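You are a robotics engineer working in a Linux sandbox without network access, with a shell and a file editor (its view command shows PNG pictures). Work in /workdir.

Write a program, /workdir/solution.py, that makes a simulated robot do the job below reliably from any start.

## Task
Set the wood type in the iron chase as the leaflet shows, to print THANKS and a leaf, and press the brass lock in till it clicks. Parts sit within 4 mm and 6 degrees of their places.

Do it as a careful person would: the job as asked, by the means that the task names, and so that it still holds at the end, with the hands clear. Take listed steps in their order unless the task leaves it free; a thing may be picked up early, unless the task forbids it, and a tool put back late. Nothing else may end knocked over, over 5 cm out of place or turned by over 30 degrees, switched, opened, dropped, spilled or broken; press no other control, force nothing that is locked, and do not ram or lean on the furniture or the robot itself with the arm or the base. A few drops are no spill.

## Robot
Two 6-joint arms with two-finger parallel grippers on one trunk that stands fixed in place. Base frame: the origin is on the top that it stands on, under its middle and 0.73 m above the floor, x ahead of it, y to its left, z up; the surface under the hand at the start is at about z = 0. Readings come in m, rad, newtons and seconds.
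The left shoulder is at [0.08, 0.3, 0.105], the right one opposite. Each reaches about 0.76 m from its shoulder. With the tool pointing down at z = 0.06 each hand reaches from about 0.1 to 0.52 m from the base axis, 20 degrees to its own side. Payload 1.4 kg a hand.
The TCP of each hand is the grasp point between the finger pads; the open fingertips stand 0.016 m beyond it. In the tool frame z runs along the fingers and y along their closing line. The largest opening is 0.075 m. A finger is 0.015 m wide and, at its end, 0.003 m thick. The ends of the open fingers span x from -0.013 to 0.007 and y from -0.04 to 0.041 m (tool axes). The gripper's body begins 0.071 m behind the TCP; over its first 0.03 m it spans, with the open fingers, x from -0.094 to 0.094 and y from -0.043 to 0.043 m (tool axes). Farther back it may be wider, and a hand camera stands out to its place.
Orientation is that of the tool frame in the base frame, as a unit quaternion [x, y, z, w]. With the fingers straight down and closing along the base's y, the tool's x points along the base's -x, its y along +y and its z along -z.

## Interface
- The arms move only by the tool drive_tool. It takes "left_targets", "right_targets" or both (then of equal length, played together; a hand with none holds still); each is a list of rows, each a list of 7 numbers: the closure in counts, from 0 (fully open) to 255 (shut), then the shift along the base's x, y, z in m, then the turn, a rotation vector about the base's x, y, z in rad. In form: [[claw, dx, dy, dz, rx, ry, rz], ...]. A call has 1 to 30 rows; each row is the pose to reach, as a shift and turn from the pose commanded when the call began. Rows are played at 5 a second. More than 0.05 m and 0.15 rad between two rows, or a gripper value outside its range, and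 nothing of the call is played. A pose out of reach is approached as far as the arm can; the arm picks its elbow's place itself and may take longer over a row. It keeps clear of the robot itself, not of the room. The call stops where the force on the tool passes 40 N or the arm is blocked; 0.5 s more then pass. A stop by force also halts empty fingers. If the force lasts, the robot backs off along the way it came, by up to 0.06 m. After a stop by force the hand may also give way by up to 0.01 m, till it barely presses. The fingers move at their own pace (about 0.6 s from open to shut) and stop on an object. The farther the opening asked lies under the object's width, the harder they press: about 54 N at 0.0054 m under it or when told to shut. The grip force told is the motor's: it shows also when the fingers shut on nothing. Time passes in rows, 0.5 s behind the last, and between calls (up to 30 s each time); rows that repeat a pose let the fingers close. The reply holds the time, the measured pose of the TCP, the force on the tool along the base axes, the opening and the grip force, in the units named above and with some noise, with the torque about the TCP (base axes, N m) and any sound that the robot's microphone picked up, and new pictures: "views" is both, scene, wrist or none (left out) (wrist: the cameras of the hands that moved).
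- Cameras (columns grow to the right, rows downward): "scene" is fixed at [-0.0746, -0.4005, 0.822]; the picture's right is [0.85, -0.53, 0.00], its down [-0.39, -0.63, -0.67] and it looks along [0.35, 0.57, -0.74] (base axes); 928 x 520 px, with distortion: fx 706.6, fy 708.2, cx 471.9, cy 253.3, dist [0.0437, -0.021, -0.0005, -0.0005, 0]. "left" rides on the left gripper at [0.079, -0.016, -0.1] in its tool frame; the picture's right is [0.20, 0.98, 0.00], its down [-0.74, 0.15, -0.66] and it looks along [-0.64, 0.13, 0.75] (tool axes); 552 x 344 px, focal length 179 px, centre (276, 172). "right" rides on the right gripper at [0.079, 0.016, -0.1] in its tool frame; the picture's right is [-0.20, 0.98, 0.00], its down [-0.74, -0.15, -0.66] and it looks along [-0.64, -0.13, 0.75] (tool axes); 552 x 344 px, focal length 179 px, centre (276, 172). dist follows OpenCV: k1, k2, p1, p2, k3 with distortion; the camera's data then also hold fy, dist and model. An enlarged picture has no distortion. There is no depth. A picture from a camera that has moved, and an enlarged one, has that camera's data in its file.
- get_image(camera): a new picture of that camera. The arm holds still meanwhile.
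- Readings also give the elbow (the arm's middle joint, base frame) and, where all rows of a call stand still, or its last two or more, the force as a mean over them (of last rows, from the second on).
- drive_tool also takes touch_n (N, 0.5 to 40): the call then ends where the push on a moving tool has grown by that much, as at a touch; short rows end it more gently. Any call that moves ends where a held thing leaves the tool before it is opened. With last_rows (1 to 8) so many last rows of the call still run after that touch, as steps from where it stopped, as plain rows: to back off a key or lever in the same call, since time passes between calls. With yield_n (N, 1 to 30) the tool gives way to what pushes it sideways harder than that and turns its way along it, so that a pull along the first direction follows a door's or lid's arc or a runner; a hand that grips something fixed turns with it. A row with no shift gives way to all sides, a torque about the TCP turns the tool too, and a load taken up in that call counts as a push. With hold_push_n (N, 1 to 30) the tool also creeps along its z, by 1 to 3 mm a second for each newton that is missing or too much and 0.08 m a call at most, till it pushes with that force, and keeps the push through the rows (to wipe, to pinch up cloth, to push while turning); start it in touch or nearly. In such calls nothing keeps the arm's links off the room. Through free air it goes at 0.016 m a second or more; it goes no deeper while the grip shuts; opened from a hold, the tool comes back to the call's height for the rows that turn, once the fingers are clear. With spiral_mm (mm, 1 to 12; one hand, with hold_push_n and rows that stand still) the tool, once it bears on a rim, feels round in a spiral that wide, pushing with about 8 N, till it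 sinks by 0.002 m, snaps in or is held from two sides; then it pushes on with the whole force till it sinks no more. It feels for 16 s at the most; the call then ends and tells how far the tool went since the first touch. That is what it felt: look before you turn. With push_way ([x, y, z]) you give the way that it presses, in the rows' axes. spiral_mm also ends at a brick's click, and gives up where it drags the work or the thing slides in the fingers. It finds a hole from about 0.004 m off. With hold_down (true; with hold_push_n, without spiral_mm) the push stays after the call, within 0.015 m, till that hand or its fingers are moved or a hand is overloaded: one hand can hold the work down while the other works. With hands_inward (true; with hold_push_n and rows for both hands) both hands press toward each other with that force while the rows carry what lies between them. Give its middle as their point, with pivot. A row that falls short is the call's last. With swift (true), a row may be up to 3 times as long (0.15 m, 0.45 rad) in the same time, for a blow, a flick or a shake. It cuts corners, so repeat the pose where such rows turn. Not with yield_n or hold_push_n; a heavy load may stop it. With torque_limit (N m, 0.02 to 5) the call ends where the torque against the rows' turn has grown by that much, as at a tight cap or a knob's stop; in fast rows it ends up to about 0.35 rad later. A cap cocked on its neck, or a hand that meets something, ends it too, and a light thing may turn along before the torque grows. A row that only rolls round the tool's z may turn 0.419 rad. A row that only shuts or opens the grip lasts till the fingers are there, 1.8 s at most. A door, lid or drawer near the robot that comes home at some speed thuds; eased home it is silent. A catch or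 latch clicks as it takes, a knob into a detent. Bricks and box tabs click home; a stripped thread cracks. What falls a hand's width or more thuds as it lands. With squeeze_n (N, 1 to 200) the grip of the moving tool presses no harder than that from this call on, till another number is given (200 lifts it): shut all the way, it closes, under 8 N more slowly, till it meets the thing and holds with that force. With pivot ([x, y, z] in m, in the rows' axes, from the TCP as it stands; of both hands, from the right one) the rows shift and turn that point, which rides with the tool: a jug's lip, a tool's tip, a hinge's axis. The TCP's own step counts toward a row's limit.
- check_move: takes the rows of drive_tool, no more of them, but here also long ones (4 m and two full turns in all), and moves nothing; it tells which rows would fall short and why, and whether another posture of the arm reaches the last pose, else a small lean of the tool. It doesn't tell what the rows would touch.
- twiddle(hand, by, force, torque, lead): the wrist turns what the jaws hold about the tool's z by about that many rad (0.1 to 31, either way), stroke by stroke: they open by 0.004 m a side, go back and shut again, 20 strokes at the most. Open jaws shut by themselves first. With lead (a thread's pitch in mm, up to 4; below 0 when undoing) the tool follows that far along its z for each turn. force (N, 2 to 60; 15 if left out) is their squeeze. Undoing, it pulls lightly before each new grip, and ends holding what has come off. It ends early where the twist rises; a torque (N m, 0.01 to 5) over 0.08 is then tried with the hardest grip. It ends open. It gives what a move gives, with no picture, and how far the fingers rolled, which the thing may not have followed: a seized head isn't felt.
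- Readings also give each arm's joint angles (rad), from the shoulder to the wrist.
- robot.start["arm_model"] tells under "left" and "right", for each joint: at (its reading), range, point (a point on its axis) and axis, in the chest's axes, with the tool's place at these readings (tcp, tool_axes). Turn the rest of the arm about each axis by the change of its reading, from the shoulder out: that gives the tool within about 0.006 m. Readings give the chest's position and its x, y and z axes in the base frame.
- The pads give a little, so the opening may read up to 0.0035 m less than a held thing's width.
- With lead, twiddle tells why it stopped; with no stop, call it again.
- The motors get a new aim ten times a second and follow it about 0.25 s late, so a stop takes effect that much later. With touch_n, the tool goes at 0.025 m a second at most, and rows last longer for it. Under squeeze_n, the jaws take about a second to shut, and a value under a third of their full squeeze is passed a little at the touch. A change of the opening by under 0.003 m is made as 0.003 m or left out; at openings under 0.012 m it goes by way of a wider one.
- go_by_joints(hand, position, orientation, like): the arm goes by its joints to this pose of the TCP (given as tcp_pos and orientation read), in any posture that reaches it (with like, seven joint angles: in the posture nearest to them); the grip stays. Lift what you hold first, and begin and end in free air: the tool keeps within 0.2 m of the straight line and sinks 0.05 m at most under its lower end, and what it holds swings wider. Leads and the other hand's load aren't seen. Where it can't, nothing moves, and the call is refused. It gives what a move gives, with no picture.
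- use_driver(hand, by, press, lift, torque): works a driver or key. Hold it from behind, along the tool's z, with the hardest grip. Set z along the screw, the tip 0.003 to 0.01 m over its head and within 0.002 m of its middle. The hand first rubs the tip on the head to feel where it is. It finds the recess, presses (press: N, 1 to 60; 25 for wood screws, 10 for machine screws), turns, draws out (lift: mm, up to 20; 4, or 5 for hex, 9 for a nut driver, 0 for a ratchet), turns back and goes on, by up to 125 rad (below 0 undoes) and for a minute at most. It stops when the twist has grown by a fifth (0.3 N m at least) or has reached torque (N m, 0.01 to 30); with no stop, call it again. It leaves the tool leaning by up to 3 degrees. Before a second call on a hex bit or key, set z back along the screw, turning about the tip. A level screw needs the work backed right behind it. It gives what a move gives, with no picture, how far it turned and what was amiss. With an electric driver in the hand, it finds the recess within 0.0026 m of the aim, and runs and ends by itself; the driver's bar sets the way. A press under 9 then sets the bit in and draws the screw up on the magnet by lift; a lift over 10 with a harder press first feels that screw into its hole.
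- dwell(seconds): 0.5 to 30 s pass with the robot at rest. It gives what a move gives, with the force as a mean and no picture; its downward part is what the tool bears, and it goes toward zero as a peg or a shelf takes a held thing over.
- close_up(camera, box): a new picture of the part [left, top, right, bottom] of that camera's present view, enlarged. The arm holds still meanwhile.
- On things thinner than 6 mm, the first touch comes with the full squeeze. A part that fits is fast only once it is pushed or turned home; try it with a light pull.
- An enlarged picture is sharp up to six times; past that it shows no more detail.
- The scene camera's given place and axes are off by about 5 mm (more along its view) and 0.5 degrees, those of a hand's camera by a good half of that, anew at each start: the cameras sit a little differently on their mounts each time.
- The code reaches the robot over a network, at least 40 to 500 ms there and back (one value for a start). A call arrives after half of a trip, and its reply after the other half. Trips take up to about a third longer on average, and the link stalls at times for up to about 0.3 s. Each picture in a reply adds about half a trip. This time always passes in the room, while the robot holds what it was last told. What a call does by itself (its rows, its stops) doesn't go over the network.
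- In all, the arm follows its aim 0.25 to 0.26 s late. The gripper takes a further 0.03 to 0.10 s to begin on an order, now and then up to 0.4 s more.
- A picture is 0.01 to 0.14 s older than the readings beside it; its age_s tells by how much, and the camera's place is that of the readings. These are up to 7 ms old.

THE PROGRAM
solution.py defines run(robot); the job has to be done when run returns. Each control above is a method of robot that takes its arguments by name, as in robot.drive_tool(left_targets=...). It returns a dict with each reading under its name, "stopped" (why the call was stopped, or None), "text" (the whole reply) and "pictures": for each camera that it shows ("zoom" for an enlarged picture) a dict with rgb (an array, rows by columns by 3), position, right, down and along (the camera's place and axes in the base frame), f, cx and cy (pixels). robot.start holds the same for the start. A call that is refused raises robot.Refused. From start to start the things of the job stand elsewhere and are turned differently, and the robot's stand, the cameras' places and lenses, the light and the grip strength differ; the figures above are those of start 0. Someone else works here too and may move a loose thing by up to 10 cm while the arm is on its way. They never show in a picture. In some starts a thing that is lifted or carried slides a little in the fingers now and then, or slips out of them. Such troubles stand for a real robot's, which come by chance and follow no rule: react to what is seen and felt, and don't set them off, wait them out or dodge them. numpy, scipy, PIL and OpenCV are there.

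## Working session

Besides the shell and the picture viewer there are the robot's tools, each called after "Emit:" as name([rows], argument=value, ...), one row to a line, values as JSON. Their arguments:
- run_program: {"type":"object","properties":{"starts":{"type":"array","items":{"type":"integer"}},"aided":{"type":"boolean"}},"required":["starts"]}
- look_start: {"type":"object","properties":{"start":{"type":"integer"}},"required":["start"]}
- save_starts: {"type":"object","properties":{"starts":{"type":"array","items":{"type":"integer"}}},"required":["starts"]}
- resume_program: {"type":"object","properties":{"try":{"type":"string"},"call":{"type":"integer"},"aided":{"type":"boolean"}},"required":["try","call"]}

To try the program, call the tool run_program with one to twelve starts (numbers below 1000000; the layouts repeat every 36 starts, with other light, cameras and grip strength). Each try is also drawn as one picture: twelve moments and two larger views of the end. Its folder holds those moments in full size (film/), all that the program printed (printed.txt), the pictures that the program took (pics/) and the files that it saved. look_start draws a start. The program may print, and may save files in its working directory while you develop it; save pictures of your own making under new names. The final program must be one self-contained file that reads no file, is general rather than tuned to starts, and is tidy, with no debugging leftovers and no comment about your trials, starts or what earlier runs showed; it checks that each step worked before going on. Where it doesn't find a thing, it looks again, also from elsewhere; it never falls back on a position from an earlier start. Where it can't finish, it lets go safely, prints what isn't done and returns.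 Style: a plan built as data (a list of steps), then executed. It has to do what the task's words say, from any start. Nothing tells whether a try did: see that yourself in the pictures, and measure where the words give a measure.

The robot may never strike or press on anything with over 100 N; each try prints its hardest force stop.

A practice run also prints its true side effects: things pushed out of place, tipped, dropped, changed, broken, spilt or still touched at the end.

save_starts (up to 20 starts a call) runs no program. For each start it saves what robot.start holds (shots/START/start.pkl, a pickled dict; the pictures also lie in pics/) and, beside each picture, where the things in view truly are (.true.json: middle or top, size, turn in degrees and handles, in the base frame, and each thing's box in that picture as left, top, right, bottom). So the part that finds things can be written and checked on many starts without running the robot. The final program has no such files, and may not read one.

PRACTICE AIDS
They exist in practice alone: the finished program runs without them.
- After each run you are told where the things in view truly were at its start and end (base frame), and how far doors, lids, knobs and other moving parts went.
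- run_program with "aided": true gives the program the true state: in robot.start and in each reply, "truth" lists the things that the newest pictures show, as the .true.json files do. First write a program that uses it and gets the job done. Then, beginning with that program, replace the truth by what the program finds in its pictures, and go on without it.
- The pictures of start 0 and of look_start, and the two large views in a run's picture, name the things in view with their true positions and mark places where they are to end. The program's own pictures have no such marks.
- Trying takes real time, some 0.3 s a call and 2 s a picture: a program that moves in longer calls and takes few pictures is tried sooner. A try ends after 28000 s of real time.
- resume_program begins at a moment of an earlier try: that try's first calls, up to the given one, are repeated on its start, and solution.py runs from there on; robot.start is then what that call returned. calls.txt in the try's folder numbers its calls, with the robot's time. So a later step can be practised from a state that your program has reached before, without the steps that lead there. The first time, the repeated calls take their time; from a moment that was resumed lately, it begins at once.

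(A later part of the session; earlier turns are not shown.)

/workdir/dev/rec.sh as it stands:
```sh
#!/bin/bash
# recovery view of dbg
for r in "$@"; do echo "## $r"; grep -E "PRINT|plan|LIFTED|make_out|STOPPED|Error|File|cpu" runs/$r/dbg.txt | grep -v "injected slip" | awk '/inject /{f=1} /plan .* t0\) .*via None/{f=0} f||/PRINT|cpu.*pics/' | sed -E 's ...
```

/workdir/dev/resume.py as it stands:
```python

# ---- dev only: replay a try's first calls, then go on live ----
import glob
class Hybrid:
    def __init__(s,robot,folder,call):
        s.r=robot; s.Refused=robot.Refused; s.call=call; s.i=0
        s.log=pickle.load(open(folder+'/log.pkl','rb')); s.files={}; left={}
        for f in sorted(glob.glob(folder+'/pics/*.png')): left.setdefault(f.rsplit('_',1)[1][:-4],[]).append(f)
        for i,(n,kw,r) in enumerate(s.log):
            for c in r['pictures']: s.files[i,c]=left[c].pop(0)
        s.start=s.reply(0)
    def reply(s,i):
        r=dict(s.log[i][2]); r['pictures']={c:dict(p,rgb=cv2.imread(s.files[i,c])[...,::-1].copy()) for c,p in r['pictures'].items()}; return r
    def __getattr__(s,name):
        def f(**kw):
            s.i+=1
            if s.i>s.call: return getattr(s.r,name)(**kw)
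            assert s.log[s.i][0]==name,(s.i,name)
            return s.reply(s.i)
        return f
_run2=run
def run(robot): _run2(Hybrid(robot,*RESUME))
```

```bash
cd /workdir && cat src/p3*.py
```

```text
# ---------------------------------------------------------------------------------------------
# The cameras and the arms
# ---------------------------------------------------------------------------------------------

DOWN = turn(y=np.pi)        # fingers straight down, the camera on the robot's side
JOINTS = [0, 1, 3, 4, 5, 6]
STILL = np.zeros(6)
TRAVEL = 52 * MM            # the lowest point of a travelling hand or its load
LOOK_HIGH = 0.11            # the TCP of a hand that rests or looks about

# How well a thing's pose is known beforehand.
FIXED = spread(0.05 * DEG, 0.05 * MM)
STANDING = spread((0.1 * DEG, 0.1 * DEG, 9), (9, 9, 0.1 * MM))


class Trouble(Exception):
    """A step did not work; the message tells what was seen or felt."""


MISHAPS = (Trouble, np.linalg.LinAlgError, cv2.error)


def heading(tool):
    """Splits a tool's orientation into a turn about the vertical and a lean (a rotation vector)."""
    axis = cross((0, 0, -1), tool[:3, 2])
    lean = axis * np.arccos(np.clip(-tool[2, 2], -1, 1)) / max(np.linalg.norm(axis), 1e-9)
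    return yaw_of(turn(*-lean) @ tool @ inverse(DOWN)), lean


def tool_pose(position, yaw, lean=(0, 0, 0)):
    return shift(*position) @ turn(*lean) @ turn(z=yaw) @ DOWN


class Eye:
    """A camera whose given place errs; a Kalman filter learns the error from things it sees."""

    registered = False          # whether it has seen the chase

    def uncertainty(self, point):
        rows = self.sensitivity(point)
        return rows @ self.doubt @ rows.T

    def learn(self, view, found, truth, slack=FIXED):
        """Takes in that a thing fitted as `found` in the view is at `truth`, give or take `slack`.
        The view is corrected too; returns the thing's pose as seen after that."""
        seen = inverse(view.pose) @ found.pose
        noise = 2 * np.linalg.inv(found.information + np.linalg.inv(spread(0.3, 0.1)))
        swing = lever(found.pose[:3, 3] - found.middle)
        noise += slack + swing @ spread((0.4 * DEG, 0.4 * DEG, 0), 0) @ swing.T
        rows = self.sensitivity(found.pose[:3, 3])
        gain = self.doubt @ rows.T @ np.linalg.inv(rows @ self.doubt @ rows.T + noise)
        before = self.error
        for _ in range(3):
            miss = twist_between(self.camera @ seen, truth) + rows @ (self.error - before)
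            self.error = before + gain @ miss
        self.doubt = self.doubt - gain @ rows @ self.doubt
        view.pose = self.camera
        return self.camera @ seen


class Scene(Eye):
    """The fixed camera."""

    def __init__(self, robot):
        self.robot, self.picture = robot, robot.start["pictures"]["scene"]
        self.given, self.gains = camera_pose(self.picture), white_balance(self.picture["rgb"])
        self.error, self.doubt = np.zeros(6), spread(0.6 * DEG, 8 * MM)

    @property
    def camera(self):
        return moved(self.given, self.error)

    def sensitivity(self, point):
        return lever(point - self.given[:3, 3])

    def bodies(self):
        return []

    def look(self, points=None):
        box = Lens(self.picture, self.camera).box_around(points)
        picture = self.robot.close_up(camera="scene", box=box)["pictures"]["zoom"]
        return View(picture, self.camera, self.gains)


class Arm:
    """The kinematics of one arm."""

    def __init__(self, model, chest):
        self.zero = np.array(model["at"])[JOINTS]
        self.limits = np.array(model["range"])[JOINTS]
        self.points = np.array(model["point"])[JOINTS] + chest
        self.axes = np.array(model["axis"])[JOINTS]
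        self.axes /= np.linalg.norm(self.axes, axis=1, keepdims=True)
        axes = Rotation.from_matrix(np.array(model["tool_axes"]).T).as_matrix()
        self.tool = frame(axes, np.array(model["tcp"]) + chest)
        self.wrist = carry(inverse(self.tool), self.points[-1])
        self.base = self.points[0] * [1, 1, 0]

    def forward(self, angles):
        """The tool's pose, its Jacobian and the joints' places."""
        spin, origin, points, axes = np.eye(3), np.zeros(3), np.empty((6, 3)), np.empty((6, 3))
        for i, angle in enumerate(angles - self.zero):
            points[i], axes[i] = spin @ self.points[i] + origin, spin @ self.axes[i]
            spin = spin @ rotation(self.axes[i] * angle)
            origin = points[i] - spin @ self.points[i]
        tool = frame(spin, origin) @ self.tool
        return tool, np.vstack([axes.T, cross(axes.T, (tool[:3, 3] - points).T)]), points

    def bearing(self, point):
        return np.arctan2(point[1] - self.base[1], point[0] - self.base[0])

    def roll(self, tool):
        """How far the tool is turned about the vertical from facing away from the arm's foot."""
        return wrap(heading(tool)[0] - self.bearing(carry(tool, self.wrist)))

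    def solve(self, tool):
        """Joint angles (elbow up, limits not applied) for a tool pose, or None."""
        angles = np.array([self.bearing(carry(tool, self.wrist)) * self.axes[0, 2], 0.3, 1.7, 1.1,
                           np.pi / 2, self.roll(tool) * self.axes[5, 2]])
        for _ in range(14):
            pose, jacobian, _ = self.forward(angles)
            error = twist_between(pose, tool)
            if np.abs(error).max() < 2e-5:
                return angles
            step = np.linalg.solve(jacobian.T @ jacobian + 1e-6 * np.eye(6), jacobian.T @ error)
            angles = angles + step * min(1, 0.5 / np.abs(step).max())
        return None


class Hand(Eye):
    """One arm with its gripper and its camera.

    The error of its readings has three shares: offsets of the six joints, a shift of the arm's
    foot, and a twist of the tool that fades and is renewed as the arm moves.
    """

    PLAY = spread(0.6 * DEG, 2 * MM)

    def __init__(self, robot, side):
        start = robot.start
        self.robot, self.side, self.mirror = robot, side, 1 if side == "left" else -1
        self.arm = Arm(start["arm_model"][side], np.array(start["chest position"]))
        self.claw, self.clicked = 0, False
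        self.load = self.held = None        # the part in the fingers, its pose in the tool frame
        self.grasp = None
        self.read(start)
        self.command = self.reading
        self.picture = start["pictures"][side]
        self.gains = white_balance(self.picture["rgb"])
        self.mount = inverse(self.reading) @ camera_pose(self.picture)
        self.calibrated = self.oriented = False
        self.error = np.zeros(14)
        self.doubt = np.diag(np.r_[np.array([1, 1.5, 1.5, 2.5, 2.5, 2]) * DEG, [12 * MM] * 2,
                                   np.sqrt(np.diag(self.PLAY))] ** 2)

    # -- where the hand is --

    def read(self, reply):
        orientation = Rotation.from_quat(reply[f"{self.side}_orientation"])
        self.reading = frame(orientation.as_matrix(), reply[f"{self.side}_tcp_pos"])
        self.angles = np.array(reply[f"{self.side}_joint angles"])[JOINTS]
        self.opening = reply[f"{self.side}_opening"]
        self.clicked |= any(word in str(reply.get("heard")) for word in ("snap", "click"))

    def extra(self):
        return self.error[8:] + np.r_[0, 0, 0, self.error[6:8], 0]

    @property
    def pose(self):
        """The best estimate of the tool's true pose."""
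        told, true = (self.arm.forward(self.angles + offset)[0] for offset in (0, self.error[:6]))
        return moved(self.reading, twist_between(told, true) + self.extra())

    @property
    def camera(self):
        return self.pose @ self.mount

    def bodies(self):
        """The load, if there is one, as (shape, pose)."""
        return [(self.load, self.pose @ self.held)] if self.load else []

    def sensitivity(self, point):
        """How the error's shares move a point that rides with the tool."""
        tool, jacobian, _ = self.arm.forward(self.angles + self.error[:6])
        offset = point - tool[:3, 3] - self.extra()[3:]
        return lever(offset) @ np.c_[jacobian, np.eye(6)[:, 3:5], np.eye(6)]

    def angles_for(self, pose):
        """The joint readings at which the tool would truly have this pose, or None."""
        angles = self.arm.solve(moved(pose, -self.extra()))
        return None if angles is None else angles - self.error[:6]

    def leeway(self, angles):
        """How far the nearest joint is from its limit, or the elbow from stretching out."""
        room = np.minimum(angles - self.arm.limits[:, 0], self.arm.limits[:, 1] - angles)
        return min(room.min(), 0.5 * (angles[2] - 0.69))

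    def balls(self, pose, opening, angles):
        """Balls (x, y, z, radius) that cover the fingers, the hand and wrist, and the upper arm."""
        finger = FINGER_BALLS + [0, opening / 2, 0, 0]
        fingers, hand = (np.c_[carry(pose, local[:, :3]), local[:, 3]] for local in (
            np.vstack([finger, finger * [1, -1, 1, 1]]), HAND_BALLS * [1, self.mirror, 1, 1]))
        _, jacobian, joints = self.arm.forward(angles + self.error[:6])
        _, shoulder, elbow, wrist, knuckle, _ = joints + self.extra()[3:]
        forearm = np.c_[[wrist, knuckle + 0.022 * jacobian[:3, 4]], [0.04] * 2]
        return fingers, np.vstack([hand, forearm]), np.c_[np.linspace(shoulder, elbow, 6), [0.03] * 6]

    def polar(self, pose):
        """A pose as bearing, reach and height from the arm's foot, roll, and lean (three numbers)."""
        bearing = self.arm.bearing(pose[:3, 3])
        yaw, lean = heading(turn(z=-bearing) @ pose)
        return np.r_[bearing, np.linalg.norm(pose[:2, 3] - self.arm.base[:2]), pose[2, 3], yaw, lean]

    def from_polar(self, bearing, reach, height, roll=0.0, *lean):
        local = tool_pose((reach, 0, height), roll, lean or (0, 0, 0))
        return shift(*self.arm.base) @ turn(z=bearing) @ local

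    @property
    def home(self):
        """The resting pose."""
        return self.from_polar(0, 0.2, LOOK_HIGH)

    def lifted(self, pose):
        """A pose raised, if need be, till the fingertips and the load clear all on the table."""
        lowest = self.load.lowest(pose @ self.held) if self.load else carry(pose, (0, 0, TIP))[2]
        return raised(pose, max(0, TRAVEL - lowest))

    # -- moving --

    def send(self, control, twists, **options):
        """Calls a control with rows for this hand; returns the reply and whether all is in reach."""
        rows = [[self.claw, *map(float, twist[3:]), *map(float, twist[:3])] for twist in twists]
        try:
            reply = control(**{f"{self.side}_targets": rows}, **options)
        except self.robot.Refused as refusal:
            raise Trouble(f"a move of the {self.side} arm was refused: {refusal}") from None
        return reply, not any("out of reach" in key or "fall short" in key for key in reply)

    def drive(self, twists, rest=2, **options):
        """Plays twists from the commanded pose and rests at the last."""
        before = self.reading
        reply, reached = self.send(self.robot.drive_tool, twists + twists[-1:] * rest, **options)
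        self.read(reply)
        played = reached and not reply["stopped"]
        self.command = moved(self.command, twists[-1]) if played else self.reading
        step = twist_between(before, self.reading)
        keep = np.exp(-(np.linalg.norm(step[3:]) + 0.05 * np.linalg.norm(step[:3])) / 0.3)
        fade = np.r_[np.ones(8), np.full(6, keep)]
        self.error = self.error * fade
        self.doubt = self.doubt * np.outer(fade, fade)
        self.doubt[8:, 8:] += self.PLAY * (1 - keep ** 2) + spread(0.05 * DEG, 0.3 * MM)
        if reply["stopped"] and not options:
            raise Trouble(f"the {self.side} arm {reply['stopped']}")

    def readings_for(self, poses):
        """What the tool would read at these true poses."""
        angles, readings = self.angles_for(self.pose), []
        here = self.arm.forward(self.angles if angles is None else angles)[0]
        for pose in poses:
            angles = self.angles_for(pose)
            if angles is None:
                raise Trouble(f"the {self.side} arm can't reach {where(pose)}")
            readings.append(moved(self.reading, twist_between(here, self.arm.forward(angles)[0])))
        return readings

    def can_follow(self, poses):
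        """Asks the robot whether it could move through these true poses."""
        poses = poses[::-1][::len(poses) // 25 + 1][::-1]
        twists = [twist_between(self.reading, row) for row in self.readings_for(poses)]
        for before, twist in zip(twists, twists[1:]):       # a turn goes on past half a circle
            if np.linalg.norm(twist[:3] - before[:3]) > np.pi:
                twist[:3] *= 1 - 2 * np.pi / np.linalg.norm(twist[:3])
        return self.send(self.robot.check_move, twists)[1]

    def follow(self, poses):
        """Moves through true poses, one to a row."""
        origin, readings = self.reading, self.readings_for(poses)
        while readings:
            rows, readings = readings[:20], readings[20:]
            self.drive([twist_between(origin, row) for row in rows], rest=0 if readings else 2)
            origin = rows[-1]

    def line(self, goal, step=12 * MM, lag=30 * MM):
        """Moves straight to a nearby pose, or leans gently on what is in the way."""
        self.follow(straight(self.pose, goal, step))
        if np.linalg.norm(twist_between(self.reading, self.command)[3:]) > lag:
            self.relax()
            raise Trouble(f"something holds the {self.side} hand back")

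    def relax(self, share=1.0):
        """Leans less on things: the command comes back by a share toward where the hand is."""
        self.drive([share * twist_between(self.command, pose)
                    for pose in straight(self.command, self.reading, 15 * MM)], rest=1)

    def settle(self, goal, tolerance=1.5 * MM, tries=3):
        """Moves to a nearby pose and makes up for what the joints' friction keeps back."""
        for _ in range(tries):
            self.line(goal, lag=17 * MM)
            miss = twist_between(self.pose, goal)
            if np.linalg.norm(miss[3:]) < tolerance and np.linalg.norm(miss[:3]) < 1 * DEG:
                return

    def rise(self):
        goal = self.lifted(self.pose)
        if goal[2, 3] > self.pose[2, 3] + 4 * MM:
            self.settle(goal, tolerance=6 * MM)

    def push(self, force):
        """Presses along the fingers with a force, then draws back till the hand is free."""
        self.drive([STILL], rest=14, hold_push_n=force)
        pressed = self.reading
        for _ in range(6):
            self.drive([np.r_[0, 0, 0, -pressed[:3, 2] * back * MM] for back in (6, 12, 18)], rest=1)
            if self.reading[2, 3] > pressed[2, 3] + 8 * MM:
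                break
        self.command = self.reading

    def holds(self):
        return self.load is not None and self.opening > self.grasp.width - 6 * MM

    def grip(self, opening):
        claw = int(round(255 * (1 - opening / WIDEST)))
        if claw != self.claw:
            self.claw = claw
            self.drive([STILL], rest=2)

    # -- looking --

    def look(self, points=None):
        """A view of these points of the room (None: the whole field), with the fingers masked."""
        box = Lens(self.picture, self.camera).box_around(points)
        picture = self.robot.close_up(camera=self.side, box=box)["pictures"]["zoom"]
        return self.masked(picture, self.opening)

    def masked(self, picture, opening):
        tool = self.pose
        view = View(picture, tool @ self.mount, self.gains)
        margin = view.f * (0.012 if self.calibrated else 0.05)
        for side in (-1, 1):
            view.hide(carry(tool, finger_outline(self.mirror, side, opening)), margin)
        view.hide(carry(tool, PALM), margin)
        return view

    def calibrate(self):
        """Finds the camera's true place on the hand from the wide open fingertips."""
        if not self.calibrated:
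            self.grip(WIDEST)
            tips = [finger_outline(self.mirror, side, 0.095)[:TIP_POINTS] for side in (-1, 1)]
            view = self.look(carry(self.pose, np.vstack(tips)))
            view.pose = self.mount
            offset = camera_offset(view, self.mirror, WIDEST)
            if offset is not None and np.linalg.norm(offset) < 16 * MM:
                self.mount, self.calibrated = shift(*offset) @ self.mount, True
```

```bash
cd /workdir && dev/rec.sh 020_start0 020_start16; cat dev/inject.py; cat dev/wrap.py; cat mk.sh
```

```text
## 020_start0
[0] PRINT scenario {'leaf': ['chase', 5, -14, 18, 0], 'S': ['chase', -6, -3, 25, 0], 'K': ['chase', -10, 5, 25, -15], 'N': ['chase', 0, -5, 25, 8], 'A': ['chase', 0, 16, 
[44] PRINT inject leaf ['chase', 5, -14, 18, 0] (333,184,41 -90d t0)
[50] plan leaf (338,183,24 -89d t62) left y90 lean2 w30/30 g8 c0 e0.0 via (350,293,7 180d t24)
[65]   watch leaf:0.97/151 leaf:0.99/155 leaf:0.98/83 LIFTED 0.0291 (340,187,62 -90d t57)
[139] PRINT inject S ['chase', -6, -3, 25, 0] (344,172,48 90d t0)
[145] plan S (341,171,17 88d t26) left y0 lean29 w32/32 g4 c3 e5.0 via None
[161] PRINT S: something holds the left hand back; trying again
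[163] PRINT S: there is no free place to put the S down; trying again
[168] PRINT set: the S could not be taken; trying again
[170] PRINT S: there is no free place to put the S down; trying again
[177] PRINT set: the S could not be taken; trying again
[179] PRINT S: there is no free place to put the S down; trying again
[186] PRINT Stopped: the S could not be taken. Not done: set S, set K, set N, set A, set H, set T, proofread, set lock, press lock, inspect.
[189] cpu 133 pics 62
## 020_start16
[0] PRINT scenario {'leaf': ['chase', 0, 3, 18, 0], 'S': ['chase', 0, 0, 18, 0], 'K': ['chase', 0, 9, 18, 0], 'N': ['chase', 0, -5, 25, 8], 'A': ['chase', -22, 0, 20, 0],
[48] PRINT inject leaf ['chase', 0, 3, 18, 0] (353,188,43 -90d t0)
[54] plan leaf (360,188,19 -92d t32) left y90 lean2 w30/30 g8 c0 e0.0 via (250,141,0 0d t0)
[69]   watch leaf:0.92/176 leaf:0.85/164 LIFTED 0.0288 (358,191,59 -92d t31)
[167] PRINT inject S ['chase', 0, 0, 18, 0] (350,163,43 90d t0)
[173] plan S (354,163,17 90d t25) left y0 lean29 w32/32 g4 c3 e4.9 via None
[194] PRINT S: something holds the left hand back; trying again
[196] plan S (354,163,19 90d t26) left y180 lean26 w32/32 g4 c3 e4.3 via None
[201] PRINT S: there is less room around the S than it seemed; trying again
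[202] plan S (356,164,18 89d t28) left y180 lean32 w32/32 g4 c3 e5.2 via (250,141,0 30d t0)
[206] PRINT S: there is less room around the S than it seemed; trying again
[207] PRINT S: there is no free place to put the S down; trying again
[209] PRINT set: the S could not be taken; trying again
[211] PRINT S: there is no free place to put the S down; trying again
[218] PRINT set: the S could not be taken; trying again
[220] PRINT S: there is no free place to put the S down; trying again
[227] PRINT Stopped: the S could not be taken. Not done: set S, set K, set N, set A, set H, set T, proofread, set lock, press lock, inspect.
[230] cpu 109 pics 75


# ---- dev: fault injection ----
import json, os
SCEN={}
def _scenario():
    q=json.load(open('/workdir/dev/inject.json')); json.dump(q[1:]+q[:1],open('/workdir/dev/inject.json','w')); SCEN.clear(); SCEN.update(q[0]); dbg('PRINT scenario',SCEN)
def _drop(j,hand,how):
    dbg('PRINT inject',hand.load.name,how,xy(hand.pose@hand.held))
    c=hand.claw; hand.grip(hand.opening+8*MM); hand.drive([STILL],rest=3); hand.grip(0)
    raise Trouble('injected slip')
_survey=Job.survey
def survey(j,n): _scenario(); return _survey(j,n)
Job.survey=survey
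_insert=Job.insert
def insert(j,hand):
    how=SCEN.get(hand.load.name)
    if how and how[0]=='table':          # table, lean(deg about tool y), extra height
        del SCEN[hand.load.name]
        place=j.room.free_spots(hand.pose)[0][1]
        b=hand.arm.bearing(place[:3,3]); tool=tool_pose(place[:3,3]+[0,0,0.07+how[2]*MM],b+how[3]*DEG)
        j.travel(hand,tool); hand.line(tool@turn(y=how[1]*DEG)); _drop(j,hand,how)
    return _insert(j,hand)
Job.insert=insert
_line_up=Job.line_up
def line_up(j,hand,goal,along):
    how=SCEN.get(hand.load.name)
    if how and how[0]=='chase':          # chase, dx, dy, height above rim, yaw
        del SCEN[hand.load.name]
        j.nudge(hand,j.miss(j.watch(hand),raised(shift(*j.room.chase[:3,:3]@(how[1]*MM,how[2]*MM,0))@goal@turn(z=how[4]*DEG),RIM-FLOOR+how[3]*MM)),step=8*MM); _drop(j,hand,how)
    return _line_up(j,hand,goal,along)
Job.line_up=line_up


# ---- dev only ----
import pickle, traceback, time, functools
np.set_printoptions(precision=1, suppress=True, linewidth=200, floatmode='fixed')
U=np.r_[[DEG]*3,[MM]*3]
class Logged:
    def __init__(s, robot):
        s.r=robot; s.start=robot.start; s.Refused=robot.Refused; s.log=[('start',{},s.slim(robot.start))]; s.truth={}; s.note(robot.start)
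    def note(s,r):
        for t in r.get('truth') or []: s.truth[t['name'].replace('letter ','').replace(' block','').replace('brass ','')]=t
    def slim(s,r):
        d={k:v for k,v in r.items() if k!='pictures'}
        d['pictures']={c:{k:v for k,v in p.items() if k!='rgb'} for c,p in (r.get('pictures') or {}).items()}
        return d
    def __getattr__(s,name):
        def f(**kw):
            r=getattr(s.r,name)(**kw); s.log.append((name,kw,s.slim(r))); s.note(r); s.last=r
            if r.get('stopped'): dbg('STOPPED',r['stopped'])
            if 'hold_push_n' in kw: dbg('PUSH',kw['hold_push_n'],r['left_tcp_pos'],r['left_force'],r['right_force'])
            for l in set(r['text'].splitlines()):
                if any(w in l for w in ('sound','click','thud','short','heard')): dbg('TEXT',l[:130])
            return r
        return f
DBG=[]; LR=[None]; JOB=[None]
def dbg(*a):
    DBG.append(f"[{len(LR[0].log)-1}] "+' '.join(str(x) for x in a))
def xy(p): return f"({p[0,3]/MM:.0f},{p[1,3]/MM:.0f},{p[2,3]/MM:.0f} {yaw_of(p)/DEG:.0f}d t{tilt_of(p)/DEG:.0f})"
def true_at(p):
    c=[(np.hypot(*(np.array(t['centre'][:2])-p[:2,3])),n,t) for n,t in LR[0].truth.items()]
    if not c: return ''
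    d,n,t=min(c,key=lambda e:e[0]); return f"TRUE {n} {(np.array(t['centre'])/MM).round().astype(int)} {t['yaw']:.0f}d t{t['tilt']}"
def inch(p):
    q=inverse(JOB[0].room.chase)@p
    return twist_between(np.eye(4),q@turn(z=np.pi*(q[0,0]<0)))/U
def trace(owner,name,fmt,pre=None):
    f=getattr(owner,name)
    @functools.wraps(f)
    def g(*a,**k):
        if pre: dbg(pre(*a,**k))
        r=f(*a,**k)
        if fmt:
            t=fmt(r,*a,**k)
            if t: dbg(t)
        return r
    setattr(owner,name,g)
FITS=[]
_locate=locate
def locate(view,shape,*a,**k):
    r=_locate(view,shape,*a,**k); FITS.append(f"{getattr(shape,'name','ch')}:{r.support:.2f}/{r.count}"); return r
_recognise=recognise
def recognise(*a,**k):
    r=_recognise(*a,**k); FITS.append('{'+' '.join(f'{s.part.name}{s.score:.2f}' for s in r[:2])+'}'); return r
def fits():
    t=' '.join(FITS); FITS.clear(); return t
_print=print
def print(*a): dbg('PRINT',*a); _print(*a)
_fallen=recognise_fallen
def recognise_fallen(*a,**k):
    r=_fallen(*a,**k); FITS.append('<'+' '.join(f'{s.score:.2f}t{tilt_of(s.pose)/DEG:.0f}' for s in r[:3])+'>'); return r
trace(Job,'__init__',lambda r,j,*a:JOB.__setitem__(0,j))
trace(Job,'handle',None,lambda j,p,aside=False:f'===== {p.name} {aside or ""}')
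trace(Job,'study',lambda r,j,e,v:f"study {getattr(e,'side','scene')} {xy(e.pose) if hasattr(e,'side') else ''} reg {e.registered} chase {xy(j.room.chase) if j.room.chase is not None else None} leaflet {xy(j.room.leaflet) if j.room.leaflet is not None else None} walls {[int(1000*w[1,3]) for w in j.room.walls.values()]} {[round(float(x),2) for k,x in j.evidence.items()]}")
trace(Job,'identify',lambda r,j,e,v,s,*a:f"  id {getattr(e,'side','scene')} {fits()} -> "+(f"{r.part.name} {r.score:.2f} {xy(r.pose)} " if r else f'None at {s[:2]/MM} ')+true_at(r.pose if r else shift(*s)))
trace(Job,'sight',lambda r,j,h,p,*a:f"  sight {fits()} {xy(r)} {true_at(r)}" if FITS else None)
trace(Job,'make_out',lambda r,j,s:f"  make_out {xy(s.pose)} -> {xy(j.room.find(s.part).pose)} up {j.room.find(s.part).pose[:3,2]} {true_at(s.pose)}")
trace(Job,'watch',lambda r,j,h,chase=True:f"  watch {fits()} "+(f"inch {inch(r)}" if chase else f"LIFTED {h.opening} "+xy(r))+f" held {twist_between(inverse(h.grasp.tool),h.held)/U} lag {twist_between(h.reading,h.command)[3:]/MM}")
MISS=[]
_miss=Job.miss
Job.miss=lambda j,a,b:(MISS.append(_miss(j,a,b)),MISS[-1].copy())[1]
trace(Job,'faults',lambda r,j,h,n:f"  faults {r} {fits()} "+' '.join(f'{k} {v/U}' for k,v in zip(n,MISS[-len(n):])))
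trace(Job,'is_free',lambda r,j,h,p:f"  is_free {r} {xy(p)}")
trace(Room,'plan',lambda r,room,p,pose,*a:f"plan {p.name} {xy(pose)} {r[0].hand.side} y{heading(r[0].tool)[0]/DEG:.0f} lean{lean_of(pose@r[0].tool)/DEG:.0f} w{r[0].width/MM:.0f}/{r[0].span/MM:.0f} g{r[0].gap/MM:.0f} c{r[0].cost} e{room.taking(r[0],pose):.1f} via {xy(r[1]) if r[1] is not None else None} cpu {time.process_time():.0f}")
trace(Job,'register',lambda r,j,h:None if not FITS else f"register {h.side} {fits()} err {h.error[:6]/DEG} {h.error[6:8]/MM} cal {h.calibrated}")
_run=run
def run(robot):
    LR[0]=lr=Logged(robot); t0=time.process_time()
    try: _run(lr)
    except Exception: dbg(traceback.format_exc()); _print(traceback.format_exc()[-300:])
    finally:
        dbg('cpu',round(time.process_time()-t0),'pics',sum(l[0]=='close_up' for l in lr.log))
        if not globals().get('OFFLINE'): pickle.dump(lr.log,open('log.pkl','wb')); open('dbg.txt','w').write('\n'.join(DBG)+'\n')
#!/bin/bash
# ./mk.sh [extra.py..] | ./mk.sh final | ./mk.sh resume RUNFOLDER CALL [extra.py..]
cd /workdir
if [ "$1" = final ]; then cat src/p*.py > solution.py
elif [ "$1" = resume ]; then f=$2; c=$3; shift 3; (cat src/p*.py "$@" dev/wrap.py dev/resume.py; echo "RESUME=('/workdir/runs/$f',$c)") > solution.py
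else cat src/p*.py "$@" dev/wrap.py > solution.py; fi
python3 -c "exec(open('solution.py').read())"
```

```bash
cd /workdir && cat src/p2*.py
```

```text
# ---------------------------------------------------------------------------------------------
# Vision
# ---------------------------------------------------------------------------------------------

def camera_pose(picture):
    axes = np.stack([picture["right"], picture["down"], picture["along"]], axis=1)
    return frame(Rotation.from_matrix(axes).as_matrix(), picture["position"])


def white_balance(rgb):
    """Gains that make the room's grey surfaces neutral."""
    pixels = cv2.blur(rgb, (3, 3))[::4, ::4].reshape(-1, 3).astype(np.float32)
    pixels = pixels[(pixels.min(1) > 60) & (pixels.max(1) < 250)]
    if len(pixels) < 100:
        return np.ones(3, np.float32)
    return np.median(pixels[:, 1:2] / pixels, axis=0)


class Lens:
    """A pinhole camera somewhere in the room."""

    def __init__(self, picture, pose):
        self.pose, self.f = pose, picture["f"]
        self.centre = np.array([picture["cx"], picture["cy"]]) - 0.5
        self.size = np.array(picture["rgb"].shape[1::-1])

    @property
    def eye(self):
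        return self.pose[:3, 3]

    def project(self, points):
        local = (points - self.eye) @ self.pose[:3, :3]
        return self.centre + self.f * local[..., :2] / np.maximum(local[..., 2:], 1e-3)

    def rays(self, pixels):
        flat = (pixels - self.centre) / self.f
        return np.c_[flat, np.ones(len(flat))] @ self.pose[:3, :3].T

    def inside(self, pixels, margin=0):
        return np.all((pixels >= margin) & (pixels <= self.size - 1 - margin), axis=-1)

    def box_around(self, points):
        """The close-up box that shows these points (None: all), enlarged at most six times."""
        if points is None:
            return [0, 0, *map(int, self.size)]
        pixels = np.clip(self.project(points), 0, self.size)
        low, high = pixels.min(0), pixels.max(0)
        half = self.size * np.clip(((high - low) / self.size).max(), 1 / 6, 1) / 2
        middle = np.clip((low + high) / 2, half, self.size - half)
        return [float(v) for v in (*(middle - half), *(middle + half))]


class View(Lens):
    """An undistorted picture, split into lightness, yellowness and a wood-or-brass mask."""

    def __init__(self, picture, pose, gains):
        super().__init__(picture, pose)
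        self.smooth = cv2.GaussianBlur(picture["rgb"].astype(np.float32) * gains, (0, 0), 0.8)
        self.glare = picture["rgb"][..., 0] > 240
        red, green, blue = cv2.split(self.smooth)
        self.light = (red + green + blue) / 3
        self.yellow = 0.3 * red + 0.7 * green - blue
        self.level = float(np.percentile(self.light, 70))
        share = (green - blue) / (0.5 * (green + self.level))
        hue = (np.clip(4 * (1.9 - red / (green + 5)), 0, 1)
               * np.clip(20 * (red / (green + 1) - 1), 0, 1))
        self.wood = np.clip((share - 0.08) / 0.08, 0, 1) * np.maximum(hue, self.glare)
        self.colour = np.ptp(self.smooth, axis=2) / (0.5 * (self.light + self.level))
        self.clear = np.ones(self.light.shape, np.float32)

    def silhouette(self, points):
        mask = np.zeros(self.light.shape, np.uint8)
        pixels = np.int32(np.clip(self.project(points), -3e4, 3e4))
        return cv2.fillConvexPoly(mask, cv2.convexHull(pixels), 1) > 0

    def tint(self, points):
        """The hue of what is wood or brass within these points' outline (0: there is none)."""
        chosen = self.silhouette(points) & (self.wood * self.clear > 0.9) & ~self.glare
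        red, green, blue = self.smooth[chosen].T
        return np.median((green - blue) / (red - green + 1)) if len(red) > 12 else 0.0

    def hide_bodies(self, bodies, margin):
        for shape, pose in bodies:
            corners = shape.corners + margin * np.sign(shape.corners - shape.corners.mean(0))
            if (carry(inverse(self.pose) @ pose, corners)[:, 2] > 0.01).all():
                self.clear[self.silhouette(carry(pose, corners))] = 0

    def hide(self, points, margin=0):
        """Marks what lies behind this polygon as not seen."""
        local = carry(inverse(self.pose), points)
        ahead = []
        for a, b in zip(local, np.roll(local, -1, axis=0)):
            ahead += [a] if a[2] > 0.01 else []
            if (a[2] > 0.01) != (b[2] > 0.01):
                ahead.append(a + (b - a) * (0.01 - a[2]) / (b[2] - a[2]))
        if len(ahead) > 2:
            pixels = np.int32(np.clip(self.project(carry(self.pose, ahead)), -3e4, 3e4))
            cv2.fillPoly(self.clear, [pixels], 0)
            if margin >= 1:
                cv2.polylines(self.clear, [pixels], True, 0, int(2 * margin))

    @staticmethod
    def at(image, pixels):
        if pixels.size == 0:
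            return np.zeros(pixels.shape[:-1], np.float32)
        table = np.float32(pixels).reshape(-1, pixels.shape[-2], 2)
        values = cv2.remap(image, table, None, cv2.INTER_LINEAR, borderMode=cv2.BORDER_REPLICATE)
        return values.reshape(pixels.shape[:-1])

    def flatten(self, image, points, outside=0.0):
        """The image on a regular grid of points, smoothed to that grid's pitch."""
        pixels = self.project(points).astype(np.float32)
        seen = self.inside(pixels)[:-1, :-1]
        if seen.any():
            pitch = min(np.median(np.linalg.norm(step, axis=-1)[seen]) for step in
                        (np.diff(pixels, axis=0)[:, :-1], np.diff(pixels, axis=1)[:-1]))
            if pitch > 1.5:
                image = cv2.GaussianBlur(image, (0, 0), 0.4 * pitch)
        return cv2.remap(image, pixels[..., 0], pixels[..., 1], cv2.INTER_LINEAR,
                         borderValue=outside)


def plane(xs, ys, z):
    """Grid points of a level plane; rows follow y and columns x."""
    x, y = np.meshgrid(xs, ys)
    return np.stack([x, y, np.full_like(x, z)], -1)


def cast(bodies, eye, rays):
    depth, stuff = np.full(len(rays), np.inf), np.full(len(rays), GREY)
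    for shape, pose in bodies:
        found, material = shape.cast(carry(inverse(pose), eye), rays @ pose[:3, :3])
        nearer = found < depth
        depth[nearer], stuff[nearer] = found[nearer], material[nearer]
    return depth, stuff


class Edges:
    """The edges of a shape that a view should show, and the contrast expected across each."""

    def __init__(self, view, shape, pose, others=()):
        local, tangents, lines = shape.outline(carry(inverse(pose), view.eye))
        points = carry(pose, local)
        pixels = view.project(points)
        keep = view.inside(pixels, 4) & (view.at(view.clear, pixels) > 0.5)
        local, points, pixels, lines = local[keep], points[keep], pixels[keep], lines[keep]
        along = view.project(points + tangents[keep] @ pose[:3, :3].T * 1e-5) - pixels
        along /= np.linalg.norm(along, axis=1, keepdims=True) + 1e-12
        normal = along[:, ::-1] * [-1, 1]
        rays = np.vstack([points - view.eye] + [view.rays(pixels + gap * normal)
                                                for gap in (0.1, -0.1, 2, -2)])
        depth, stuff = cast([(shape, pose), *others], view.eye, rays)
        _, ahead, behind, far_ahead, far_behind = stuff.reshape(5, -1)
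        yellow = (ahead == WOOD) * 1.0 - (behind == WOOD)
        light = LIGHTNESS[ahead] - LIGHTNESS[behind]
        faint = (yellow == 0) & (np.abs(light) < 0.4)
        light = np.where(faint, np.sign(light), light * (np.abs(light) > 0.4))
        keep = (depth[:len(local)] > 0.998) & (ahead != behind)
        keep &= ~(faint & ((ahead == INK) | (behind == INK)))
        for near, far in ((ahead, far_ahead), (behind, far_behind)):     # no other edge close by
            keep &= (near == far) | (~faint & (np.abs(LIGHTNESS[near] - LIGHTNESS[far]) < 0.22))
        self.view, self.local, self.pixels = view, local[keep], pixels[keep]
        self.normal, self.along = normal[keep], along[keep]
        self.members = np.unique(lines[keep])[:, None] == lines[keep]
        self.light, self.yellow, self.faint = light[keep], yellow[keep], faint[keep]

    def feature(self, pixels, chosen=slice(None)):
        """Rises across each edge, along its normal; the last axis of `pixels` but one is by edge."""
        view = self.view
        return (self.light[chosen] * view.at(view.light, pixels)
                + self.yellow[chosen] * view.at(view.yellow, pixels))

    def locate(self, reach):
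        """Where each edge really is, within `reach` pixels, and whether it was found."""
        steps = np.linspace(-reach, reach, 25)
        line = self.pixels + steps[:, None, None] * self.normal
        profile = sum(self.feature(line + side * self.along) for side in (-1.5, 0, 1.5)) / 3
        slope = np.gradient(profile, steps, axis=0)
        best = (slope * np.exp(-(steps[:, None] / reach) ** 2)).argmax(0)
        peak, index = np.clip(best, 1, len(steps) - 2), np.arange(len(self.local))
        before, top, after = (slope[peak + k, index] for k in (-1, 0, 1))
        nudge = np.clip(0.5 * (before - after) / np.minimum(before - 2 * top + after, -1e-6), -1, 1)
        offset = steps[peak] + nudge * (steps[1] - steps[0])
        found = (best == peak) & (top > self.view.level * np.where(self.faint, 0.008, 0.015))
        return self.pixels + offset[:, None] * self.normal, found


@dataclass
class Fit:
    pose: np.ndarray
    information: np.ndarray     # what the pictures alone tell about the pose's twist
    support: float              # the share of the expected edges that were found in place
    count: int                  # how many edge points that is
    middle: np.ndarray          # the middle of those edges


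def fit(views, shape, start, covariance, others=(), reaches=(8, 5, 3, 2.5)):
    """Moves a shape from `start` until its edges lie on those in the views."""
    pose, prior = start, np.linalg.inv(covariance)
    for reach in reaches:
        marks = []
        for view in views:
            edges = Edges(view, shape, pose, others)
            targets, found = edges.locate(reach)
            marks.append((edges, targets, found & ~(edges.faint & (reach > 4))))
        for _ in range(4):
            information, pull, hits, total = np.zeros((6, 6)), np.zeros(6), 0, 0
            for edges, targets, found in marks:
                view, points = edges.view, carry(pose, edges.local)
                pixels = view.project(points)
                miss = ((targets - pixels) * edges.normal).sum(1)
                slant = ((pixels - view.centre) * edges.normal).sum(1)
                depth = (points - view.eye) @ view.pose[:3, 2]
                push = np.c_[view.f * edges.normal, -slant] @ view.pose[:3, :3].T / depth[:, None]
                rows = np.c_[np.cross(points - pose[:3, 3], push), push]
                weight = found / (1 + (miss / (0.25 * reach)) ** 2) ** 2 / (0.5 * reach) ** 2
                # The points of one straight edge share a bias, which limits what they tell together.
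                shares = edges.members * weight
                bias = 0.3 ** 2 + (0.12 * MM * view.f / np.linalg.norm(pose[:3, 3] - view.eye)) ** 2
                common = shares @ rows
                freed = common.T / (shares.sum(1) + 1 / bias)
                information += rows.T @ (rows * weight[:, None]) - freed @ common
                pull += rows.T @ (weight * miss) - freed @ (shares @ miss)
                hits += int((found & (np.abs(miss) < 1.2) & ~edges.faint).sum())
                total += int((~edges.faint).sum())
            pose = moved(pose, np.linalg.solve(information + prior,
                                               pull + prior @ twist_between(pose, start)))
    local = np.vstack([np.zeros(3)] + [edges.local[found] for edges, _, found in marks])
    return Fit(pose, information, hits / max(total, 1), hits, carry(pose, local.mean(0)))


def search(view, shape, start, covariance, others=(), width=2 * MM):
    """The pose, among many drawn around `start`, whose edges show the most contrast."""
    edges = Edges(view, shape, start, others)
    chosen = np.flatnonzero(~edges.faint)
    if len(chosen) < 20:
        return start
    chosen = chosen[::len(chosen) // 130 + 1]
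    points = carry(start, edges.local[chosen])
    scale = view.f / np.linalg.norm(points - view.eye, axis=1, keepdims=True)
    strength = view.level * np.where(edges.light[chosen] == 0, 0.15, 0.35)
    random, root = np.random.default_rng(0), np.linalg.cholesky(covariance)
    best = np.zeros((1, 6))
    for count, scatter, gap in ((2500, 1, 1), (900, 0.3, 0.8), (600, 0.12, 0.5), (400, 0.05, 0.3)):
        draws = random.standard_normal((count, 6)) * scatter
        draws = np.vstack([best, best[np.arange(count) % len(best)] + draws])
        twists = (draws @ root.T)[:, None]
        pixels = view.project(points + np.cross(twists[..., :3], points - start[:3, 3])
                              + twists[..., 3:])
        step = edges.normal[chosen] * np.maximum(gap * width * scale, 1.5)
        contrast = edges.feature(pixels + step, chosen) - edges.feature(pixels - step, chosen)
        scores = np.clip(contrast / strength, -1, 1).mean(1) - 0.002 * (draws ** 2).sum(1)
        best = draws[np.argsort(-scores)[:max(3, count // 100)]]
    return moved(start, root @ best[0])


def stamp(part, pose, eye, origin, size):
    """How a part looks on the level plane through `origin`, in pixels of one millimetre:
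    positive for wood, negative for its glyph and its surroundings."""
    def pixels(points):
        world = carry(pose, points)
        flat = eye + (world - eye) * ((origin[2] - eye[2]) / (world[:, 2:] - eye[2]))
        return np.int32(((flat - origin)[:, :2] / MM + size // 2) * 16)

    body, ink = np.zeros((2, size, size), np.uint8)
    cv2.fillConvexPoly(body, cv2.convexHull(pixels(part.corners)), 1, shift=4)
    for rings in part.marks(carry(inverse(pose), eye)):
        layer = np.zeros((4 * size, 4 * size), np.uint8)
        cv2.fillPoly(layer, [4 * pixels(ring) + 24 for ring in rings], 255, shift=4)
        ink = np.maximum(ink, cv2.resize(layer, (size, size), interpolation=cv2.INTER_AREA))
    rim = cv2.dilate(body, np.ones((7, 7), np.uint8)) - body
    return (body - 0.7 * rim - ink / 127.5).astype(np.float32)


@dataclass
class Sighting:
    part: Part
    pose: np.ndarray
    score: float
    fit: Fit = None
    all_round: bool = False     # whether its hidden faces are known too


def match(view, spot, part, poses, reach):
    """Shifts each pose by up to `reach` mm to where the part would look most like the view
    around a spot; returns sightings in the order of the poses."""
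    size, origin = 56, np.array([spot[0], spot[1], spot[2] + 10 * MM])
    steps = (np.arange(size + 2 * reach) - size // 2 - reach) * MM
    points = plane(origin[0] + steps, origin[1] + steps, origin[2])
    patch = view.flatten((2 * view.wood - 1) * view.clear, points)
    stride = 1 + (len(poses) * reach > 9000)
    windows = np.lib.stride_tricks.sliding_window_view(patch, (size, size))[::stride, ::stride]
    stamps = np.array([stamp(part, pose, view.eye, origin, size).ravel() for pose in poses])
    scores = windows.reshape(-1, size ** 2) @ stamps.T / np.abs(stamps).sum(1)
    places = np.array(divmod(scores.argmax(0), len(windows))).T[:, ::-1] * stride - reach
    return [Sighting(part, shift(*place * MM) @ pose, float(score))
            for place, pose, score in zip(places, poses, scores.max(0))]


def best_first(sightings):
    return sorted(filter(None, sightings), key=lambda sighting: -sighting.score)


def recognise(view, spot, parts, reach):
    """For each of the parts its best match standing upright near a spot, best first."""
    sightings = []
    for part in parts:
        poses = [shift(*spot[:2]) @ turn(z=yaw)
                 for yaw in np.arange(0, 180 if part.symmetric else 360, 6) * DEG]
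        sightings += best_first(match(view, (*spot[:2], 12 * MM), part, poses, reach))[:1]
    return best_first(sightings)


def recognise_fallen(view, spot, part, reach):
    """The best few matches of a part lying any way up with its middle near a spot."""
    leans = [np.eye(4)] + [turn(lean * np.cos(way), lean * np.sin(way))
                           for lean, ways in ((18 * DEG, 6), (36 * DEG, 10))
                           for way in np.arange(ways) * 2 * np.pi / ways]
    poses = [shift(*spot) @ turn(z=yaw) @ lean @ frame(foot[:3, :3].T) @ shift(*-part.middle)
             for yaw in np.arange(0, 360, 15) * DEG for lean in leans for foot in part.feet]
    chosen = []
    for seen in best_first(match(view, spot, part, poses, reach))[:300]:
        if all(angle_between(part.nearest(seen.pose, old.pose), old.pose) > 22 * DEG
               for old in chosen):
            chosen.append(seen)
        if len(chosen) == 10:
            break
    return chosen


TABLE_X, TABLE_Y = np.arange(-0.08, 0.72, 0.002), np.arange(-0.8, 0.9, 0.002)


def wood_spots(view):
    """Places on the table where something of a block's colour and size shows."""
    wood = view.flatten(view.wood * view.clear, plane(TABLE_X, TABLE_Y, 15 * MM))
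    blob = cv2.GaussianBlur(wood, (0, 0), 5) - cv2.GaussianBlur(wood, (0, 0), 16)
    rows, columns = np.nonzero((blob == maximum_filter(blob, 15)) & (blob > 0.1))
    order = np.argsort(-blob[rows, columns])
    return [np.array([TABLE_X[columns[i]], TABLE_Y[rows[i]], 15 * MM]) for i in order]


def find_chase(view, tilt):
    """The chase anywhere in a view whose own tilt is uncertain by `tilt`, or None."""
    dark = np.clip(3 - 4.5 * view.light / view.level, -1, 1) * view.clear
    dark = view.flatten(dark, plane(TABLE_X[::2], TABLE_Y[::2], 15 * MM))
    steps, yaws = np.arange(-36, 37) * 0.004, np.arange(-180, 0, 5) * DEG
    scores = []
    for yaw in yaws:
        local = np.abs(plane(steps, steps, 0) @ rotation((0, 0, yaw)))[..., :2]
        pocket, iron, near = ((local < half).all(-1) for half in (POCKET, BED, BED + 0.03))
        ring, outside = iron & ~pocket, near & ~iron
        pattern = np.float32(ring / ring.sum() - outside / outside.sum())
        scores.append(cv2.filter2D(dark, -1, pattern, borderType=cv2.BORDER_CONSTANT))
    top = np.max(scores, axis=0)
    rows, columns = np.nonzero((top == maximum_filter(top, 15)) & (top > 0.45))
    fits = []
    for i in np.argsort(-top[rows, columns])[:6]:
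        row, column = rows[i], columns[i]
        yaw = yaws[np.argmax([score[row, column] for score in scores])]
        start = shift(TABLE_X[2 * column], TABLE_Y[2 * row]) @ turn(z=yaw)
        swing = lever(start[:3, 3] - view.eye)
        covariance = (swing @ spread((tilt, tilt, 1e-4), 1e-4) @ swing.T
                      + spread((0.2 * DEG, 0.2 * DEG, 3 * DEG), (7 * MM, 7 * MM, 4 * MM)))
        covariance[3:5, :] *= 0.5
        covariance[:, 3:5] *= 0.5
        covariance[3:5, 3:5] += np.eye(2) * (6 * MM) ** 2
        pose = search(view, CHASE, start, covariance, width=3 * MM)
        fits.append(fit([view], CHASE, pose, 4 * covariance, reaches=(5, 4, 3, 2.5)))
    fits = [found for found in fits if found.support > 0.55 and found.count > 150]
    return max(fits, key=lambda found: found.support, default=None)


def find_wall(view, chase, side):
    """How far from the chase's middle, along its x toward `side`, the table meets a wall."""
    distances = np.arange(0.13, 0.6, 0.002)
    points = carry(chase, plane(side * distances, np.arange(-0.3, 0.3, 0.004), 0))
    light = np.log(view.flatten(view.light, points, np.nan) + 1)
    light[view.flatten(view.clear, points) < 0.5] = np.nan
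    dip = (light[:, :-24] + light[:, 24:]) / 2 - light[:, 12:-12]
    seen = np.isfinite(dip).sum(0) > 50
    if not seen.any():
        return 0.0, 0.0
    depth = np.nanmedian(dip[:, seen], axis=0)
    return distances[12:-12][seen][depth.argmax()], depth.max()


def leaflet_face(foot):
    """The leaflet's face (x across, y up the board, z into it) from the pose of its foot line."""
    return foot @ turn(y=LEAFLET_LEAN) @ frame(np.array([[0, 0, 1], [1, 0, 0], [0, 1, 0]]))


def find_leaflet(view):
    """The middle of the leaflet's foot line (x pointing behind it) and how well it matched."""
    pitch = 0.004
    across, up = np.arange(-0.8, 0.9, pitch), np.arange(0, LEAFLET_SLANT, pitch)
    board = np.arange(-LEAFLET_HALF_WIDTH, LEAFLET_HALF_WIDTH, pitch)
    pattern = np.zeros((len(up), len(board)), np.float32)
    for left, right, bottom, top in LEAFLET_PRINT:
        pattern[np.ix_((up > bottom) & (up < top), (board < left) & (board > right))] = 1
    pattern = (pattern - cv2.GaussianBlur(pattern, (0, 0), 6)) / pattern.sum()
    wood, best = cv2.GaussianBlur(view.wood * view.clear, (0, 0), 1), (0.0, None)
    for distance, yaw in grid(np.arange(0.25, 0.68, 0.007), np.arange(-24, 25, 3) * DEG):
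        foot = turn(z=yaw) @ shift(x=distance)
        pixels = np.float32(view.project(carry(leaflet_face(foot), plane(across, up, 0))))
        flat = cv2.remap(wood, pixels[..., 0], pixels[..., 1], cv2.INTER_LINEAR)
        scores = cv2.matchTemplate(flat, pattern, cv2.TM_CCORR)[0]
        if scores.max() > best[0]:
            best = scores.max(), foot @ shift(y=across[scores.argmax()] + LEAFLET_HALF_WIDTH)
    return best[1], float(best[0])


def finger_outline(mirror, side, opening):
    """A finger's outline in the tool frame; `mirror` is 1 for the left hand, -1 for the right."""
    return (FINGER_OUTLINES[side] + [0, side * opening / 2, 0]) * [1, mirror, 1]


def camera_offset(view, mirror, opening):
    """How far a hand's camera sits from its given place, from a view (posed in the tool frame)
    of the fingertips; None if they don't stand out."""
    tips, seen = [], []
    shifts = grid(*[np.arange(-0.05, 0.05, 0.0007)] * 2) * view.f
    for side in (-1, 1):
        outline = finger_outline(mirror, side, opening)
        pixels = view.project(outline)
        marks, normals = [], []
        for a, b in zip(pixels[:TIP_POINTS - 1], pixels[1:TIP_POINTS]):
            count = int(np.clip(np.linalg.norm(b - a) / view.f * 400, 3, 20))
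            marks += list(np.linspace(a, b, count + 2)[1:-1])
            normals += [(b - a)[::-1] * [1, -1] / np.linalg.norm(b - a)] * count
        marks, normals = np.array(marks), np.array(normals)
        normals *= np.sign(((marks - pixels[[0, TIP_POINTS - 1]].mean(0)) * normals).sum())
        shifted = marks + shifts[:, None]
        outer, inner = (view.at(view.light, shifted + gap * normals) for gap in (1.5, -1.5))
        scores = np.tanh(2 * (outer - inner) / (outer + inner + 1)).mean(1)
        if scores.max() < 0.25:
            return None
        tips.append(outline[2])
        seen.append(pixels[2] + shifts[scores.argmax()])
    rays = view.rays(np.array(seen))
    rays /= np.linalg.norm(rays, axis=1, keepdims=True)
    across = np.eye(3) - rays[:, :, None] * rays[:, None, :]
    eye = np.linalg.solve(across.sum(0), np.einsum("nij,nj->i", across, tips))
    return eye - view.eye
```

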